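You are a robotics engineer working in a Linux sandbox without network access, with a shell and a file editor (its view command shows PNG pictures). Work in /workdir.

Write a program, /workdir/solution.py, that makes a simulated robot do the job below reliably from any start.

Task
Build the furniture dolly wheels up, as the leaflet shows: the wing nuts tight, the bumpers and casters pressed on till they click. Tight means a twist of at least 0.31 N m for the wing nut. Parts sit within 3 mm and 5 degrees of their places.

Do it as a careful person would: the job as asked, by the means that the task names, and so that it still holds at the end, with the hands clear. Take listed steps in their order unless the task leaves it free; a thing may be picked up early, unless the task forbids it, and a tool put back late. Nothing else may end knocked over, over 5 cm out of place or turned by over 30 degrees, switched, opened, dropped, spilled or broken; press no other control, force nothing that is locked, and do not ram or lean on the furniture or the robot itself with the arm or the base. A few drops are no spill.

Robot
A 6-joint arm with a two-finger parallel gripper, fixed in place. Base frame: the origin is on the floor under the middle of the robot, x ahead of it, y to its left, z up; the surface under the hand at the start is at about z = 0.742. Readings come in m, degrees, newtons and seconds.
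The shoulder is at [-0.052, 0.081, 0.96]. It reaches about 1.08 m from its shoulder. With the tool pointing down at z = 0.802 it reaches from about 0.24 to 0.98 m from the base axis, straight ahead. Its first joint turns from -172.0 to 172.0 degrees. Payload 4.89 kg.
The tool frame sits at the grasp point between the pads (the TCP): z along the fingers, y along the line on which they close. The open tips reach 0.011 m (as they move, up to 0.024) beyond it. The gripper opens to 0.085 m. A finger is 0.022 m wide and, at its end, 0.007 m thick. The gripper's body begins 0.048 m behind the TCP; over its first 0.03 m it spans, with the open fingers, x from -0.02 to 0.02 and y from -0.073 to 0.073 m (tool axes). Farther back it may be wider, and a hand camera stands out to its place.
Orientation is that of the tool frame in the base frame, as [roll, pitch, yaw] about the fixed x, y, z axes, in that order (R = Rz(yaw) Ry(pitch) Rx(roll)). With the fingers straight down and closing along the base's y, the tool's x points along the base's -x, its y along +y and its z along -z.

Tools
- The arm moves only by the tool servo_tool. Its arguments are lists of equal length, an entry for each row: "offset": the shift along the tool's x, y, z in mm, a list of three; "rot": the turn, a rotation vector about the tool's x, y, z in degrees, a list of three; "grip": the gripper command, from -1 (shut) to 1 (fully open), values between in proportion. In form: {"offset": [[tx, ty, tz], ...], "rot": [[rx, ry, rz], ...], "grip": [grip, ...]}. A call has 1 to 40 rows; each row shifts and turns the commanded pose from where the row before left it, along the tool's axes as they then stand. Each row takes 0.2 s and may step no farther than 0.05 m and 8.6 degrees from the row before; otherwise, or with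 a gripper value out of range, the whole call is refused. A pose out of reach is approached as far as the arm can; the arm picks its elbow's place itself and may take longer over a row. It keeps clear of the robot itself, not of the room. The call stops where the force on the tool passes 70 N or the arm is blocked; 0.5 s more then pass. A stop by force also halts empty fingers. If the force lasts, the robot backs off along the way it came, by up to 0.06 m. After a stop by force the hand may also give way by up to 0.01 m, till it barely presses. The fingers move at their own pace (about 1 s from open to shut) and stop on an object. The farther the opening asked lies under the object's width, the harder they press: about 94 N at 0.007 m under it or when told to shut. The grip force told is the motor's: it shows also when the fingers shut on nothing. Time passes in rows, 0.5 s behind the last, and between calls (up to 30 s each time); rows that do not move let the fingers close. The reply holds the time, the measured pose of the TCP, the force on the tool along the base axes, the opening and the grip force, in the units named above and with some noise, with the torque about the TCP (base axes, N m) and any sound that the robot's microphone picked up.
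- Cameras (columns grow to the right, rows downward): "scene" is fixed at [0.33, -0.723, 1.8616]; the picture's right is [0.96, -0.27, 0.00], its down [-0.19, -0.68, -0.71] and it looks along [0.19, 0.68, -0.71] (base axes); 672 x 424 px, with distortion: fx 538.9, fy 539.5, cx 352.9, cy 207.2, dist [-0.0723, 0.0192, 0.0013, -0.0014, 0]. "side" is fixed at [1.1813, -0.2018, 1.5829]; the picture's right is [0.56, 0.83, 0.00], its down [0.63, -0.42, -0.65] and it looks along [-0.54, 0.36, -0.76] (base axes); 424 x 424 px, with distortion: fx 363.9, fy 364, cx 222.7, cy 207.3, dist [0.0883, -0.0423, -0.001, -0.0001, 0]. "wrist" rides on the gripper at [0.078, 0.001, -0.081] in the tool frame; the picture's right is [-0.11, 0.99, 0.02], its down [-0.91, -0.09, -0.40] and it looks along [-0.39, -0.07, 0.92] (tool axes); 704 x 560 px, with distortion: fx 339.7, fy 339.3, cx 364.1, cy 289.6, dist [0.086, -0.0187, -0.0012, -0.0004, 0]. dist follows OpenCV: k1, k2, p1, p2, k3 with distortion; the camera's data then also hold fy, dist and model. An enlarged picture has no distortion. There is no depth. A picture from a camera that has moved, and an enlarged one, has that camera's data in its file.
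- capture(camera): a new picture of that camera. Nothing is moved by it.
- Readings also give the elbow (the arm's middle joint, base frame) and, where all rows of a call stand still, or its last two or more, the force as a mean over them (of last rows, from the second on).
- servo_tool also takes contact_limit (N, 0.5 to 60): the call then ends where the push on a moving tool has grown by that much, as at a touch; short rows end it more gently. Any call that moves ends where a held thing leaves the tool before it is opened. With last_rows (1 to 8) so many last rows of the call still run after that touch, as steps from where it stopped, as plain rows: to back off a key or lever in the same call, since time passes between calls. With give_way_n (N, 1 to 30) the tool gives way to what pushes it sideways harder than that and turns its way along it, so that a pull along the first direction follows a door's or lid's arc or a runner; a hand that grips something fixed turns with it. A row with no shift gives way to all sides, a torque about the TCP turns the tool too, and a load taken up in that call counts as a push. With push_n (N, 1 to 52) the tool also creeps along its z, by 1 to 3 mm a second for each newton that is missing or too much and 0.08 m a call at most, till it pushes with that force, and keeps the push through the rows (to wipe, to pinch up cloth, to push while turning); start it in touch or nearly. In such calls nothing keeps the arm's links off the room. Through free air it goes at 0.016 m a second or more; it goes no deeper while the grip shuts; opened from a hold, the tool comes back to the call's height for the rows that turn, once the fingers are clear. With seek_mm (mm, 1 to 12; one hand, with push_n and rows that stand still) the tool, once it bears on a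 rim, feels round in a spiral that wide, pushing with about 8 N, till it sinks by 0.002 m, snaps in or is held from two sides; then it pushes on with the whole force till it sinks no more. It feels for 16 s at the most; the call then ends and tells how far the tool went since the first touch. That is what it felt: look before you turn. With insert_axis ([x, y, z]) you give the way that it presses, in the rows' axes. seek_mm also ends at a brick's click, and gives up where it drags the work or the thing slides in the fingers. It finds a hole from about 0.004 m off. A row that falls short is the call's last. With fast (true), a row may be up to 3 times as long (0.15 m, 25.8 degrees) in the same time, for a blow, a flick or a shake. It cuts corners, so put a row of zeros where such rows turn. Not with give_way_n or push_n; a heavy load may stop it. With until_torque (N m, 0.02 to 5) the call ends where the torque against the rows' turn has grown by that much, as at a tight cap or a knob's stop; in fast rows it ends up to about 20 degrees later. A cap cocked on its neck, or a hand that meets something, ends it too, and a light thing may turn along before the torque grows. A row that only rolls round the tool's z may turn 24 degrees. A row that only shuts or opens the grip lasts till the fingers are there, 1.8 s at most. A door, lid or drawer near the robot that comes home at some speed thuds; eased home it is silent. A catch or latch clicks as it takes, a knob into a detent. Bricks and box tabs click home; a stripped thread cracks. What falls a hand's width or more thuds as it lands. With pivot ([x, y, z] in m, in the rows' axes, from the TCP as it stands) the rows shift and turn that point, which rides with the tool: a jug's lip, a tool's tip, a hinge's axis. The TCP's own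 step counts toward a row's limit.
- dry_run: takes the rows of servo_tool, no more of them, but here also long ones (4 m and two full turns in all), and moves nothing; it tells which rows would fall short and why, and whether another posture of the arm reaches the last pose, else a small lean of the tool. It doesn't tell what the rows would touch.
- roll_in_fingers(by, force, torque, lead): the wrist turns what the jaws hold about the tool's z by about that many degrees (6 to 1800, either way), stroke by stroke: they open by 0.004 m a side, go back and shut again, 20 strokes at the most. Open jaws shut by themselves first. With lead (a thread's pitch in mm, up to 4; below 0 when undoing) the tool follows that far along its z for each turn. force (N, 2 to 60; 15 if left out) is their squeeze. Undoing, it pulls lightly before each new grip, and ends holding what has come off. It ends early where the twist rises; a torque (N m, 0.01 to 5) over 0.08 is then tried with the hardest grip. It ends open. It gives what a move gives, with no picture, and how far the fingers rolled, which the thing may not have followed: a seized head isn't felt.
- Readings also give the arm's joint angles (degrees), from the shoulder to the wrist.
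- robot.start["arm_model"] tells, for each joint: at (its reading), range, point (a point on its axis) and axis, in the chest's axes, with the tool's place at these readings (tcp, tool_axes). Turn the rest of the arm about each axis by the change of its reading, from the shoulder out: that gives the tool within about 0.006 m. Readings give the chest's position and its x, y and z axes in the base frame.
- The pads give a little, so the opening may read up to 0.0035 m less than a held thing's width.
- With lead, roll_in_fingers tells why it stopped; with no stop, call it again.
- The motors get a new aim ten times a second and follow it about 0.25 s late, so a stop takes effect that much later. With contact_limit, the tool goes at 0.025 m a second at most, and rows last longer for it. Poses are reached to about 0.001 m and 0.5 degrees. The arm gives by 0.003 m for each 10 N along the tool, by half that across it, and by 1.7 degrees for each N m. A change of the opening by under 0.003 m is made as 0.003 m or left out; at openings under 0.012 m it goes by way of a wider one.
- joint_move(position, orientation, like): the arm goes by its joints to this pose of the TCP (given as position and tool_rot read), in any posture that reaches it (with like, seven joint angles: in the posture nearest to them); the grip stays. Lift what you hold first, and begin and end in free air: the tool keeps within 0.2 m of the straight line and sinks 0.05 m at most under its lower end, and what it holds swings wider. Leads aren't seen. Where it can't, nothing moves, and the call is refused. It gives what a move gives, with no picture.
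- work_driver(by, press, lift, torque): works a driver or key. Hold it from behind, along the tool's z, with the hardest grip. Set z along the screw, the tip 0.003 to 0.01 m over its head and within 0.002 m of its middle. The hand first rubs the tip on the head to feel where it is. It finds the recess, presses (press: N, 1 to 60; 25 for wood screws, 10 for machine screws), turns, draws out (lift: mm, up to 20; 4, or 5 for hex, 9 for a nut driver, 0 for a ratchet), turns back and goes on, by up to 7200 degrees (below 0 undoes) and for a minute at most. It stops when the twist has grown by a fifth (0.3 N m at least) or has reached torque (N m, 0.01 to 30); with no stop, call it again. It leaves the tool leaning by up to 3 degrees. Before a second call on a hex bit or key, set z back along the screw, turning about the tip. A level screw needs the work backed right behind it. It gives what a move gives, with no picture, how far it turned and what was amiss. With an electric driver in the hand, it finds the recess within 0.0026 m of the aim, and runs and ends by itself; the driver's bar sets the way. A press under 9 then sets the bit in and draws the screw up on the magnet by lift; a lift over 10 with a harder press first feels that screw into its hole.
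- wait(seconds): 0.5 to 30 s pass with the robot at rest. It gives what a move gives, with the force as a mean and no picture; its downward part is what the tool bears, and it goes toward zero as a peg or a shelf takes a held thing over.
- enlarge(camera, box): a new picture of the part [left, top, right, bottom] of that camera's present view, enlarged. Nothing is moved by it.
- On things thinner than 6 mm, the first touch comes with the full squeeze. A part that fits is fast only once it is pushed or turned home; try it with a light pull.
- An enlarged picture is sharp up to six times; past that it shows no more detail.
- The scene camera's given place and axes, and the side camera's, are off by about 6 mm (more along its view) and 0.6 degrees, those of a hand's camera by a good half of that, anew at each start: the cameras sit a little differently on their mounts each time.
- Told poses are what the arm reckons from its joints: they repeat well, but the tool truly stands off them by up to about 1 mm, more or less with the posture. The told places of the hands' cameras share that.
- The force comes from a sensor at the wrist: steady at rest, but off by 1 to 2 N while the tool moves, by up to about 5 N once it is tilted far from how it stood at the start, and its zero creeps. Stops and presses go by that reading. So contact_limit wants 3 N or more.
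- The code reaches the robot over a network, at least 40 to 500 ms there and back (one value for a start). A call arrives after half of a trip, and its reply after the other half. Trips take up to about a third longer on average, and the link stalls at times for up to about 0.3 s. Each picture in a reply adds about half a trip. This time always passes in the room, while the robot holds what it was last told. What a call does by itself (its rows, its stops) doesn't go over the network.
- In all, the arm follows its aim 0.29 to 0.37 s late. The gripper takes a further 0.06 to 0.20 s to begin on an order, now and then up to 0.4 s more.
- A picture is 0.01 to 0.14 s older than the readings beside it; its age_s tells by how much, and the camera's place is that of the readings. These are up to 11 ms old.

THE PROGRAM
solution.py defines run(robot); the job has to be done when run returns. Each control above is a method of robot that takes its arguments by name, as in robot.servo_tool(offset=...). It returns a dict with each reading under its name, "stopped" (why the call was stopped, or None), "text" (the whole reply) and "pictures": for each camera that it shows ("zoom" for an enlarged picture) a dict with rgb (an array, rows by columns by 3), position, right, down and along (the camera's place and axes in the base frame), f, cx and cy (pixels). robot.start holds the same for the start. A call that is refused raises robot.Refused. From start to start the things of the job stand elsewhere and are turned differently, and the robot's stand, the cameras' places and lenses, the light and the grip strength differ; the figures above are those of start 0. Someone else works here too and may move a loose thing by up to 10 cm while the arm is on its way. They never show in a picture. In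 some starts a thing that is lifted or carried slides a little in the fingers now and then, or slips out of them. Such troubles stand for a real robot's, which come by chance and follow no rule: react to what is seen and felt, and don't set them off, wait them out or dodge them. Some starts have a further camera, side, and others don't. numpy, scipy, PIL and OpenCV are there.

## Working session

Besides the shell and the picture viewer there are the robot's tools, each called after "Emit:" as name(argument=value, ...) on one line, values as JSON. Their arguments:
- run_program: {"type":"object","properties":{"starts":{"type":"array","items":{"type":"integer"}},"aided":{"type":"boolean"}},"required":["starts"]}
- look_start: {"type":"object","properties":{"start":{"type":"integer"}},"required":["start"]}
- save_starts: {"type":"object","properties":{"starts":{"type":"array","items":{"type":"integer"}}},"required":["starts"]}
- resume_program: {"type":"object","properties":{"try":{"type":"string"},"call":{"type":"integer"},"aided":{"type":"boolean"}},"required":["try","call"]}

Start 0 reads:
clock: 0.0
position: [0.2819, 0.5374, 1.03]
tool_rot: [180.0, 0.0, -179.9]
force: [0.0, 0.0, 0.0]
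wrist_torque: [0.0, 0.0, 0.0]
finger_gap: 0.0851
gripper_force: 0.0
joint angles: [54.2, 11.9, 0.0, 93.4, 105.3, 90.0, 54.2]
elbow: [0.1061, 0.0751, 1.3761]
chest position: [-0.0001, 0.0001, 0.9602]
chest axes: [[1.0, 0.0003, 0.0], [-0.0003, 1.0, 0.0], [0.0, 0.0, 1.0]]
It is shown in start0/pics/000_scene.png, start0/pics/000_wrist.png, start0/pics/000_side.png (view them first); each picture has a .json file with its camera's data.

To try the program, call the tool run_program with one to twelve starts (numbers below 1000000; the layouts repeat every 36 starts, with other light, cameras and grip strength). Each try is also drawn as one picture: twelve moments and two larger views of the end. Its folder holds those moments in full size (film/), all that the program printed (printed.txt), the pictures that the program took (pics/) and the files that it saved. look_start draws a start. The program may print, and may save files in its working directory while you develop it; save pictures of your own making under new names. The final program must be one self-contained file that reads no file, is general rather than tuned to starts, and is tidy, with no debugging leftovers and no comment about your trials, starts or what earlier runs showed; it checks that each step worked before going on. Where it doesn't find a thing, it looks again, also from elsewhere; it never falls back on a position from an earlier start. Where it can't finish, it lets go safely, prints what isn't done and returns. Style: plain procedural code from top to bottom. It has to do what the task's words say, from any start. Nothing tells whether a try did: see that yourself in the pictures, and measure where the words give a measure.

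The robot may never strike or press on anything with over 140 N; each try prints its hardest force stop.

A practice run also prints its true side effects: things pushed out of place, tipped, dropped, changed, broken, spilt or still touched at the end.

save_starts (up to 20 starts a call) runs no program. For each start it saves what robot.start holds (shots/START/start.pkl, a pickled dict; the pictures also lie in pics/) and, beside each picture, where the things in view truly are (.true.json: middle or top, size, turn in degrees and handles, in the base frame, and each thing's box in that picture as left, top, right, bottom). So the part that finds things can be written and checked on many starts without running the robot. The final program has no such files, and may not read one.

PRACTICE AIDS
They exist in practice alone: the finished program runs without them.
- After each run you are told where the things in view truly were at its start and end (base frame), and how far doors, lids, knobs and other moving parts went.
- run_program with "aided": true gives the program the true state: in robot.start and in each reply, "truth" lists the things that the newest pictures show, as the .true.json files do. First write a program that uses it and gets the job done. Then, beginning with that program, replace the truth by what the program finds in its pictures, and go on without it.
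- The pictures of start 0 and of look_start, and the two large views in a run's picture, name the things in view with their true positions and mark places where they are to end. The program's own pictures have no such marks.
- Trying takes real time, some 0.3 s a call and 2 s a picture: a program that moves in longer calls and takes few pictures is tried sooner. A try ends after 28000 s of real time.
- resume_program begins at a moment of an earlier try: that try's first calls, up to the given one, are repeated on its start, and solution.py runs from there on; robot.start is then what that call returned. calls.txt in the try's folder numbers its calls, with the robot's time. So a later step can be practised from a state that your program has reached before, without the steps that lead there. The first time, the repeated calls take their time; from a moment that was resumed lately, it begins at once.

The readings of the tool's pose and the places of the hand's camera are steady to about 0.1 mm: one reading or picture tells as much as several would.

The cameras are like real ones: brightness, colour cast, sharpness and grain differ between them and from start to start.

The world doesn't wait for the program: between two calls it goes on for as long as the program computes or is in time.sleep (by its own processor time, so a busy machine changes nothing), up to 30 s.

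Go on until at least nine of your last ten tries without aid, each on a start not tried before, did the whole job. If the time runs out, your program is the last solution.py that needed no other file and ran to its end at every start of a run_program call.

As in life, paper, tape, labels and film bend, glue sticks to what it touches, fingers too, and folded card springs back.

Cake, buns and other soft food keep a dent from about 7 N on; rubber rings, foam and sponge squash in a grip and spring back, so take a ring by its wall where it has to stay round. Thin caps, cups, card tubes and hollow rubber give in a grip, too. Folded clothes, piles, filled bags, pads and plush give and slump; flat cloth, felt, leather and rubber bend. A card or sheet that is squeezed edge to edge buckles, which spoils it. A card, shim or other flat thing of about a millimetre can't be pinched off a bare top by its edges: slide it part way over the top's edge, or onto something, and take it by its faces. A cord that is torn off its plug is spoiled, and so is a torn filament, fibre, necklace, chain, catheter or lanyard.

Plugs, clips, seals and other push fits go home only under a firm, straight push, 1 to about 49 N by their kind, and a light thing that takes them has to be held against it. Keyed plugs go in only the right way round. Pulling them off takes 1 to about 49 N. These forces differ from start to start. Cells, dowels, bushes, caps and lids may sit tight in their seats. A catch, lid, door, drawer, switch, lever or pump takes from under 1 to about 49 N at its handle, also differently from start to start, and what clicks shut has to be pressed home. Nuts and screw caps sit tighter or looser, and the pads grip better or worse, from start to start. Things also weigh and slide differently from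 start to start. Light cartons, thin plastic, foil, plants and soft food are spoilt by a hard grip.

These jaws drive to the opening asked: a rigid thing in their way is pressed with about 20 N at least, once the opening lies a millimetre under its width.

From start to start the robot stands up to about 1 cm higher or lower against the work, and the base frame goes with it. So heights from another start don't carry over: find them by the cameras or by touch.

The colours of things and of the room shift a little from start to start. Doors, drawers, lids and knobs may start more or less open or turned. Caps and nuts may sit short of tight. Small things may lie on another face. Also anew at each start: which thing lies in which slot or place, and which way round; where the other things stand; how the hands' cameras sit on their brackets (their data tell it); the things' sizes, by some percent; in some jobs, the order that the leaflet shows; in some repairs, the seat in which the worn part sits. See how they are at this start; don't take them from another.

```bash
cd /workdir && ls -laR . | head -50 && cat start0/pics/*.json; nproc; free -g; python3 -V
```

```text
.:
total 16
drwxr-xr-x  4 agent agent 4096 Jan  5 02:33 .
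drwxr-xr-x 22 root  root  4096 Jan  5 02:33 ..
drwxr-xr-x  2 agent agent 4096 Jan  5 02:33 pics
drwxr-xr-x  3 agent agent 4096 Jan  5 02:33 start0

./pics:
total 8
drwxr-xr-x 2 agent agent 4096 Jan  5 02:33 .
drwxr-xr-x 4 agent agent 4096 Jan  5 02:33 ..

./start0:
total 12
drwxr-xr-x 3 agent agent 4096 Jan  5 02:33 .
drwxr-xr-x 4 agent agent 4096 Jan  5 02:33 ..
drwxr-xr-x 2 agent agent 4096 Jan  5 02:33 pics

./start0/pics:
total 1204
drwxr-xr-x 2 agent agent   4096 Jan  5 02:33 .
drwxr-xr-x 3 agent agent   4096 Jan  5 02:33 ..
-rw-r--r-- 1 agent agent    274 Jan  1  1970 000_scene.json
-rw-r--r-- 1 agent agent 442784 Jan  1  1970 000_scene.png
-rw-r--r-- 1 agent agent    274 Jan  1  1970 000_side.json
-rw-r--r-- 1 agent agent 279486 Jan  1  1970 000_side.png
-rw-r--r-- 1 agent agent    277 Jan  1  1970 000_wrist.json
-rw-r--r-- 1 agent agent 479748 Jan  1  1970 000_wrist.png
{"position": [0.33, -0.723, 1.8616], "right": [0.9621, -0.2729, 0.0], "down": [-0.1926, -0.6792, -0.7082], "along": [0.1932, 0.6813, -0.706], "f": 538.9, "cx": 352.9, "cy": 207.2, "fy": 539.5, "dist": [-0.0723, 0.0192, 0.0013, -0.0014, 0], "model": "radial", "age_s": 0.093}{"position": [1.1813, -0.2018, 1.5829], "right": [0.555, 0.8318, 0.0], "down": [0.6319, -0.4216, -0.6504], "along": [-0.541, 0.361, -0.7596], "f": 363.9, "cx": 222.7, "cy": 207.3, "fy": 364.0, "dist": [0.0883, -0.0423, -0.001, -0.0001, 0], "model": "radial", "age_s": 0.085}{"position": [0.2041, 0.5382, 1.1113], "right": [0.107, 0.9939, -0.0264], "down": [0.9137, -0.0878, 0.3967], "along": [0.392, -0.0665, -0.9175], "f": 339.7, "cx": 364.1, "cy": 289.6, "fy": 339.3, "dist": [0.086, -0.0187, -0.0012, -0.0004, 0], "model": "radial", "age_s": 0.074}2
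               total        used        free      shared  buff/cache   available
Mem:               3           0           3           0           0           3
Swap:              0           0           0
Python 3.13.15
```

View /workdir/start0/pics/000_scene.png

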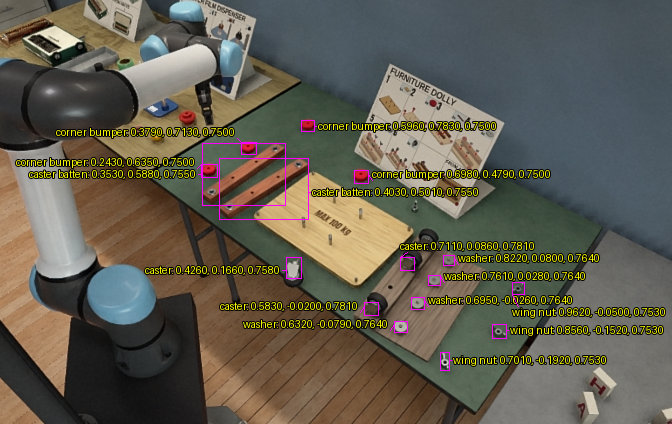

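View /workdir/start0/pics/000_wrist.png

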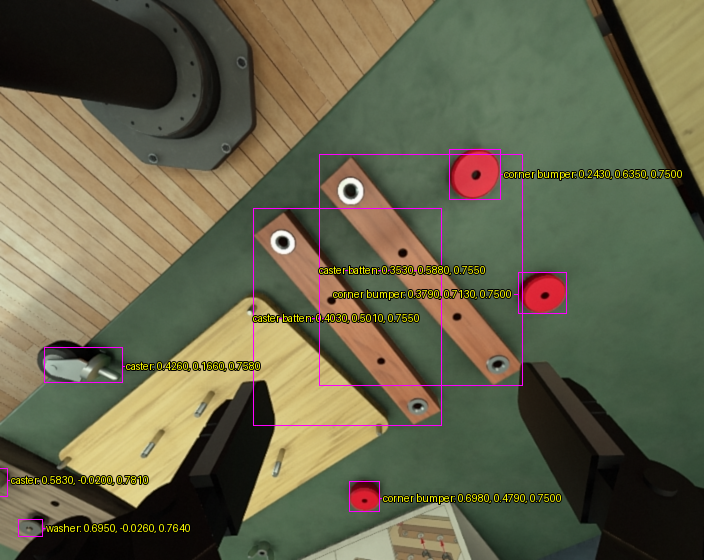

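View /workdir/start0/pics/000_side.png

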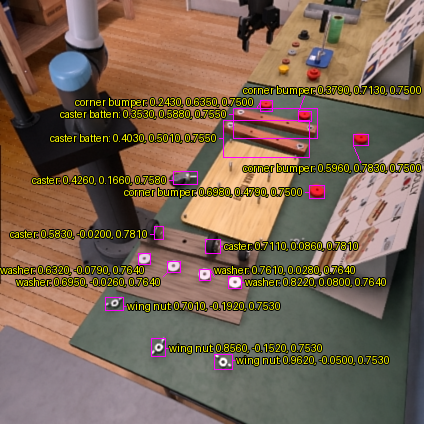

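Emit:
save_starts(starts=[0,1,2,3,4,5,6,7,8,9,10,11,12,13,14,15,16,17,18,19])

```text
shots/0: start.pkl, pics/000_scene.true.json, pics/000_wrist.true.json, pics/000_side.true.json
shots/1: start.pkl, pics/000_scene.true.json, pics/000_wrist.true.json, pics/000_side.true.json
shots/2: start.pkl, pics/000_scene.true.json, pics/000_wrist.true.json, pics/000_side.true.json
shots/3: start.pkl, pics/000_scene.true.json, pics/000_wrist.true.json, pics/000_side.true.json
shots/4: start.pkl, pics/000_scene.true.json, pics/000_wrist.true.json, pics/000_side.true.json
shots/5: start.pkl, pics/000_scene.true.json, pics/000_wrist.true.json, pics/000_side.true.json
shots/6: start.pkl, pics/000_scene.true.json, pics/000_wrist.true.json, pics/000_side.true.json
shots/7: start.pkl, pics/000_scene.true.json, pics/000_wrist.true.json, pics/000_side.true.json
shots/8: start.pkl, pics/000_scene.true.json, pics/000_wrist.true.json, pics/000_side.true.json
shots/9: start.pkl, pics/000_scene.true.json, pics/000_wrist.true.json, pics/000_side.true.json
shots/10: start.pkl, pics/000_scene.true.json, pics/000_wrist.true.json, pics/000_side.true.json
shots/11: start.pkl, pics/000_scene.true.json, pics/000_wrist.true.json, pics/000_side.true.json
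shots/12: start.pkl, pics/000_scene.true.json, pics/000_wrist.true.json, pics/000_side.true.json
shots/13: start.pkl, pics/000_scene.true.json, pics/000_wrist.true.json, pics/000_side.true.json
shots/14: start.pkl, pics/000_scene.true.json, pics/000_wrist.true.json, pics/000_side.true.json
shots/15: start.pkl, pics/000_scene.true.json, pics/000_wrist.true.json, pics/000_side.true.json
shots/16: start.pkl, pics/000_scene.true.json, pics/000_wrist.true.json, pics/000_side.true.json
shots/17: start.pkl, pics/000_scene.true.json, pics/000_wrist.true.json, pics/000_side.true.json
shots/18: start.pkl, pics/000_scene.true.json, pics/000_wrist.true.json, pics/000_side.true.json
shots/19: start.pkl, pics/000_scene.true.json, pics/000_wrist.true.json, pics/000_side.true.json
```

```bash
cd /workdir && cat > solution.py <<'E'
import pickle
def run(robot):
    print({k:v for k,v in robot.start.items() if k!='pictures'})
    r=robot.enlarge(camera='scene',box=[345,55,515,225])
    print(r['text']); print({k:v for k,v in r['pictures']['zoom'].items() if k!='rgb'}, r['pictures']['zoom']['rgb'].shape)
    r=robot.enlarge(camera='scene',box=[365,75,445,145])
    r=robot.enlarge(camera='scene',box=[425,95,505,165])
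    r=robot.enlarge(camera='scene',box=[350,115,430,185])
    r=robot.enlarge(camera='scene',box=[410,140,490,210])
    r=robot.enlarge(camera='scene',box=[345,220,505,380])
    r=robot.enlarge(camera='scene',box=[245,150,425,300])
    r=robot.enlarge(camera='scene',box=[185,115,335,230])
E
```

```text
(no output)
```

Emit:
run_program(starts=[0], aided=true)

```text
start 0: the program ran to its end; ended at 4 s after 8 calls; force stops 0; side effects: none; picture: runs/002_start0/film.png
truly, at the start (base frame, m): caster batten middle [0.403, 0.501, 0.755], turned 30.0 degrees; caster batten middle [0.353, 0.588, 0.755], turned 35.0 degrees; washer middle [0.632, -0.079, 0.764], turned -31.0 degrees; washer middle [0.695, -0.026, 0.764], turned 135.0 degrees; washer middle [0.761, 0.028, 0.764], turned 120.0 degrees; washer middle [0.822, 0.08, 0.764], turned -45.0 degrees; corner bumper middle [0.243, 0.635, 0.75], turned 12.0 degrees; wing nut middle [0.701, -0.192, 0.753], turned 83.0 degrees; caster middle [0.583, -0.02, 0.781], turned -50.0 degrees; corner bumper middle [0.379, 0.713, 0.75], turned -139.0 degrees; wing nut middle [0.962, -0.05, 0.753], turned -158.0 degrees; caster middle [0.426, 0.166, 0.758], turned -37.0 degrees; corner bumper middle [0.596, 0.783, 0.75], turned 166.0 degrees; wing nut middle [0.856, -0.152, 0.753], turned 111.0 degrees; caster middle [0.711, 0.086, 0.781], turned -50.0 degrees; corner bumper middle [0.698, 0.479, 0.75], turned 132.0 degrees
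truly, at the end (base frame, m): caster batten middle [0.403, 0.501, 0.755], turned 30.0 degrees; caster batten middle [0.353, 0.588, 0.755], turned 35.0 degrees; washer middle [0.632, -0.079, 0.764], turned -31.0 degrees; washer middle [0.695, -0.026, 0.764], turned 135.0 degrees; washer middle [0.761, 0.028, 0.764], turned 120.0 degrees; washer middle [0.822, 0.08, 0.764], turned -45.0 degrees; corner bumper middle [0.243, 0.635, 0.75], turned 12.0 degrees; wing nut middle [0.701, -0.192, 0.753], turned 83.0 degrees; caster middle [0.583, -0.02, 0.781], turned -50.0 degrees; corner bumper middle [0.379, 0.713, 0.75], turned -139.0 degrees; wing nut middle [0.962, -0.05, 0.753], turned -158.0 degrees; caster middle [0.426, 0.166, 0.758], turned -37.0 degrees; corner bumper middle [0.596, 0.783, 0.75], turned 166.0 degrees; wing nut middle [0.856, -0.152, 0.753], turned 111.0 degrees; caster middle [0.711, 0.086, 0.781], turned -50.0 degrees; corner bumper middle [0.698, 0.479, 0.75], turned 132.0 degrees
2], 'yaw': -45.0, 'tilt': 0, 'foot_top_z': [0.763, 0.765]}, {'name': 'corner bumper', 'centre': [0.243, 0.635, 0.75], 'size': [0.046, 0.043, 0.017], 'yaw': 12.0, 'tilt': 0, 'foot_top_z': [0.742, 0.758]}, {'name': 'wing nut', 'centre': [0.701, -0.192, 0.753], 'size': [0.044, 0.02, 0.023], 'yaw': 83.0, 'tilt': 0, 'foot_top_z': [0.742, 0.765]}, {'name': 'caster', 'centre': [0.583, -0.02, 0.781], 'size': [0.04, 0.033, 0.073], 'yaw': -50.0, 'tilt': 0, 'foot_top_z': [0.745, 0.818]}, {'name': 'corner bumper', 'centre': [0.379, 0.713, 0.75], 'size': [0.046, 0.043, 0.017], 'yaw': -139.0, 'tilt': 0, 'foot_top_z': [0.742, 0.758]}, {'name': 'wing nut', 'centre': [0.962, -0.05, 0.753], 'size': [0.044, 0.02, 0.023], 'yaw': -158.0, 'tilt': 0, 'foot_top_z': [0.742, 0.765]}, {'name':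 'caster', 'centre': [0.426, 0.166, 0.758], 'size': [0.04, 0.033, 0.073], 'yaw': -37.0, 'tilt': 94, 'foot_top_z': [0.739, 0.778]}, {'name': 'corner bumper', 'centre': [0.596, 0.783, 0.75], 'size': [0.046, 0.043, 0.017], 'yaw': 166.0, 'tilt': 0, 'foot_top_z': [0.742, 0.758]}, {'name': 'wing nut', 'centre': [0.856, -0.152, 0.753], 'size': [0.044, 0.02, 0.023], 'yaw': 111.0, 'tilt': 0, 'foot_top_z': [0.742, 0.765]}, {'name': 'caster', 'centre': [0.711, 0.086, 0.781], 'size': [0.04, 0.033, 0.073], 'yaw': -50.0, 'tilt': 0, 'foot_top_z': [0.745, 0.818]}, {'name': 'corner bumper', 'centre': [0.698, 0.479, 0.75], 'size': [0.046, 0.043, 0.017], 'yaw': 132.0, 'tilt': 0, 'foot_top_z': [0.742, 0.758]}], 'arm_model': {'at': [54.25, 11.92, 0.0, 93.4, 105.33, 90.05, 54.21], 'range': [[-170.0, 170.0], [-95.0, 112.0], [0.0, 0.0], [2.0, 164.0], [-66.0, 273.0], [-170.0, 170.0], [-175.0, 175.0]], 'point': [[0.06, 0.0, 0.0], [-0.052, 0.0806, 0.0], [-0.052, 0.0806, 0.0], [0.1056, 0.0753, 0.4158], [0.3265, 0.3821, 0.3123], [0.2234, 0.4563, 0.3123], [0.2819, 0.5374, 0.2123]], 'axis': [[0.0, 0.0, 1.0], [-0.8115, 0.5843, 0.0], [0.0, 0.0, 0.0], [-0.8115, 0.5843, 0.0], [0.8115, -0.5843, 0.0], [-0.5843, -0.8115, -0.0001], [0.0007, -0.0004, -1.0]], 'slides': [False, False, False, False, False, False, False], 'tcp': [0.2821, 0.5374, 0.0702], 'tool_axes': [[-1.0, -0.0006, -0.0007], [-0.0006, 1.0, -0.0004], [0.0007, -0.0004, -1.0]]}}
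2.45 times; it has an f, cx and cy of its own
{'position': array([ 0.33  , -0.723 ,  1.8616]), 'right': array([ 0.9621, -0.2729,  0.    ]), 'down': array([-0.1926, -0.6792, -0.7082]), 'along': array([ 0.1932,  0.6813, -0.706 ]), 'f': 1322.7, 'cx': 143.7, 'cy': 378.5, 'age_s': 0.066} (422, 672, 3)
```

```bash
cd /workdir && ls -R runs | head -60; cat runs/002_start0/printed.txt | head -c 2500; echo; cat runs/002_start0/calls.txt; cat shots/0/pics/000_scene.true.json
```

```text
runs:
002_start0

runs/002_start0:
calls.txt
film
film.png
pics
printed.txt
solution.py

runs/002_start0/film:
00_0s.png
01_0s.png
02_0s.png
03_0s.png
04_0s.png
05_0s.png
06_4s.png
07_4s.png
08_4s.png
09_4s.png
10_4s.png
11_4s.png

runs/002_start0/pics:
000_scene.json
000_scene.png
000_side.json
000_side.png
000_wrist.json
000_wrist.png
001_zoom.json
001_zoom.png
002_zoom.json
002_zoom.png
003_zoom.json
003_zoom.png
004_zoom.json
004_zoom.png
005_zoom.json
005_zoom.png
006_zoom.json
006_zoom.png
007_zoom.json
007_zoom.png
008_zoom.json
008_zoom.png
{'stopped': None, 'text': 'clock: 0.0\nposition: [0.2819, 0.5374, 1.03]\ntool_rot: [180.0, 0.0, -179.9]\nforce: [0.0, 0.0, 0.0]\nwrist_torque: [0.0, 0.0, 0.0]\nfinger_gap: 0.0851\ngripper_force: 0.0\njoint angles: [54.2, 11.9, 0.0, 93.4, 105.3, 90.0, 54.2]\nelbow: [0.1061, 0.0751, 1.3761]\nchest position: [-0.0001, 0.0001, 0.9602]\nchest axes: [[1.0, 0.0003, 0.0], [-0.0003, 1.0, 0.0], [0.0, 0.0, 1.0]]', 'clock': 0.0, 'position': [0.2819, 0.5374, 1.03], 'tool_rot': [180.0, 0.0, -179.9], 'force': [0.0, 0.0, 0.0], 'wrist_torque': [0.0, 0.0, 0.0], 'finger_gap': 0.0851, 'gripper_force': 0.0, 'joint angles': [54.2, 11.9, 0.0, 93.4, 105.3, 90.0, 54.2], 'elbow': [0.1061, 0.0751, 1.3761], 'chest position': [-0.0001, 0.0001, 0.9602], 'chest axes': [[1.0, 0.0003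, 0.0], [-0.0003, 1.0, 0.0], [0.0, 0.0, 1.0]], 'truth': [{'name': 'caster batten', 'centre': [0.403, 0.501, 0.755], 'size': [0.311, 0.042, 0.027], 'yaw': 30.0, 'tilt': 0, 'foot_top_z': [0.742, 0.769]}, {'name': 'caster batten', 'centre': [0.353, 0.588, 0.755], 'size': [0.311, 0.042, 0.027], 'yaw': 35.0, 'tilt': 0, 'foot_top_z': [0.742, 0.769]}, {'name': 'washer', 'centre': [0.632, -0.079, 0.764], 'size': [0.031, 0.031, 0.002], 'yaw': -31.0, 'tilt': 0, 'foot_top_z': [0.763, 0.765]}, {'name': 'washer', 'centre': [0.695, -0.026, 0.764], 'size': [0.031, 0.031, 0.002], 'yaw': 135.0, 'tilt': 0, 'foot_top_z': [0.763, 0.765]}, {'name': 'washer', 'centre': [0.761, 0.028, 0.764], 'size': [0.031, 0.031, 0.002], 'yaw': 120.0, 'tilt': 0, 'foot_top_z': [0.763, 0.765]}, {'name': 'washer', 'centre': [0.822, 0.08, 0.764], 'size': [0.031, 0.031, 0.002], 'yaw': -45.0, 'tilt': 0, 'foot_top_z': [0.763, 0.765]}, {'name': 'corner bumper', 'centre': [0.243, 0.635, 0.75], 'size': [0.046, 0.043, 0.017], 'yaw': 12.0, 'tilt': 0, 'foot_top_z': [0.742, 0.758]}, {'name': 'wing nut', 'centre': [0.701, -0.192, 0.753], 'size': [0.044, 0.02, 0.023], 'yaw': 83.0, 'tilt': 0, 'foot_top_z': [0.742, 0.765]}, {'name': 'caster', 'centre': [0.583, -0.02, 0.781], 'size': [0.04, 0.033, 0.073], 'yaw': -50.0, 'tilt': 0, 'foot_top_z': [0.745, 0.818]}, {'name': 'corner bumper', 'centre': [0.379, 0.713, 0.75], 'size': [0.046, 0.043, 0.017], 'yaw': -139.0, 'tilt': 0, 'foot_top_z': [0.742, 0.758]}, {'name': 'wing nut', 'centre': [0.962, -0.05, 0.753], 'size': [0.044, 0.02, 0.023], 'yaw': -158.0, 'tilt': 0, 'foot_top_z': [0.742, 0.765]}, {'name': 'caster', 'centre': [0.426, 0.166, 0.758], 'size': [0.04, 0.033, 0.073], 'yaw': -37.0, 'tilt': 94, 'foot_top_z': [0.7
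1 0.2 s enlarge
2 0.9 s enlarge
3 1.3 s enlarge
4 1.8 s enlarge
5 2.2 s enlarge
6 2.7 s enlarge
7 3.1 s enlarge
8 3.7 s enlarge
{"time_s": 0.0, "things": [{"name": "caster batten", "centre": [0.403, 0.501, 0.755], "size": [0.311, 0.042, 0.027], "yaw": 30.0, "tilt": 0, "foot_top_z": [0.742, 0.769], "box": [219, 158, 308, 219]}, {"name": "caster batten", "centre": [0.353, 0.588, 0.755], "size": [0.311, 0.042, 0.027], "yaw": 35.0, "tilt": 0, "foot_top_z": [0.742, 0.769], "box": [202, 143, 285, 205]}, {"name": "washer", "centre": [0.632, -0.079, 0.764], "size": [0.031, 0.031, 0.002], "yaw": -31.0, "tilt": 0, "foot_top_z": [0.763, 0.765], "box": [394, 321, 407, 332]}, {"name": "washer", "centre": [0.695, -0.026, 0.764], "size": [0.031, 0.031, 0.002], "yaw": 135.0, "tilt": 0, "foot_top_z": [0.763, 0.765], "box": [411, 297, 424, 309]}, {"name": "washer", "centre": [0.761, 0.028, 0.764], "size": [0.031, 0.031, 0.002], "yaw": 120.0, "tilt": 0, "foot_top_z": [0.763, 0.765], "box": [428, 275, 440, 285]}, {"name": "washer", "centre": [0.822, 0.08, 0.764], "size": [0.031, 0.031, 0.002], "yaw": -45.0, "tilt": 0, "foot_top_z": [0.763, 0.765], "box": [443, 255, 454, 265]}, {"name": "corner bumper", "centre": [0.243, 0.635, 0.75], "size": [0.046, 0.043, 0.017], "yaw": 12.0, "tilt": 0, "foot_top_z": [0.742, 0.758], "box": [201, 164, 217, 177]}, {"name": "wing nut", "centre": [0.701, -0.192, 0.753], "size": [0.044, 0.02, 0.023], "yaw": 83.0, "tilt": 0, "foot_top_z": [0.742, 0.765], "box": [440, 352, 449, 370]}, {"name": "caster", "centre": [0.583, -0.02, 0.781], "size": [0.04, 0.033, 0.073], "yaw": -50.0, "tilt": 0, "foot_top_z": [0.745, 0.818], "box": [364, 302, 378, 315]}, {"name": "corner bumper", "centre": [0.379, 0.713, 0.75], "size": [0.046, 0.043, 0.017], "yaw": -139.0, "tilt": 0, "foot_top_z":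 [0.742, 0.758], "box": [241, 142, 256, 154]}, {"name": "wing nut", "centre": [0.962, -0.05, 0.753], "size": [0.044, 0.02, 0.023], "yaw": -158.0, "tilt": 0, "foot_top_z": [0.742, 0.765], "box": [512, 282, 524, 294]}, {"name": "caster", "centre": [0.426, 0.166, 0.758], "size": [0.04, 0.033, 0.073], "yaw": -37.0, "tilt": 94, "foot_top_z": [0.739, 0.778], "box": [286, 257, 301, 278]}, {"name": "corner bumper", "centre": [0.596, 0.783, 0.75], "size": [0.046, 0.043, 0.017], "yaw": 166.0, "tilt": 0, "foot_top_z": [0.742, 0.758], "box": [301, 120, 314, 131]}, {"name": "wing nut", "centre": [0.856, -0.152, 0.753], "size": [0.044, 0.02, 0.023], "yaw": 111.0, "tilt": 0, "foot_top_z": [0.742, 0.765], "box": [492, 324, 506, 338]}, {"name": "caster", "centre": [0.711, 0.086, 0.781], "size": [0.04, 0.033, 0.073], "yaw": -50.0, "tilt": 0, "foot_top_z": [0.745, 0.818], "box": [400, 257, 414, 270]}, {"name": "corner bumper", "centre": [0.698, 0.479, 0.75], "size": [0.046, 0.043, 0.017], "yaw": 132.0, "tilt": 0, "foot_top_z": [0.742, 0.758], "box": [354, 170, 368, 183]}]}
```

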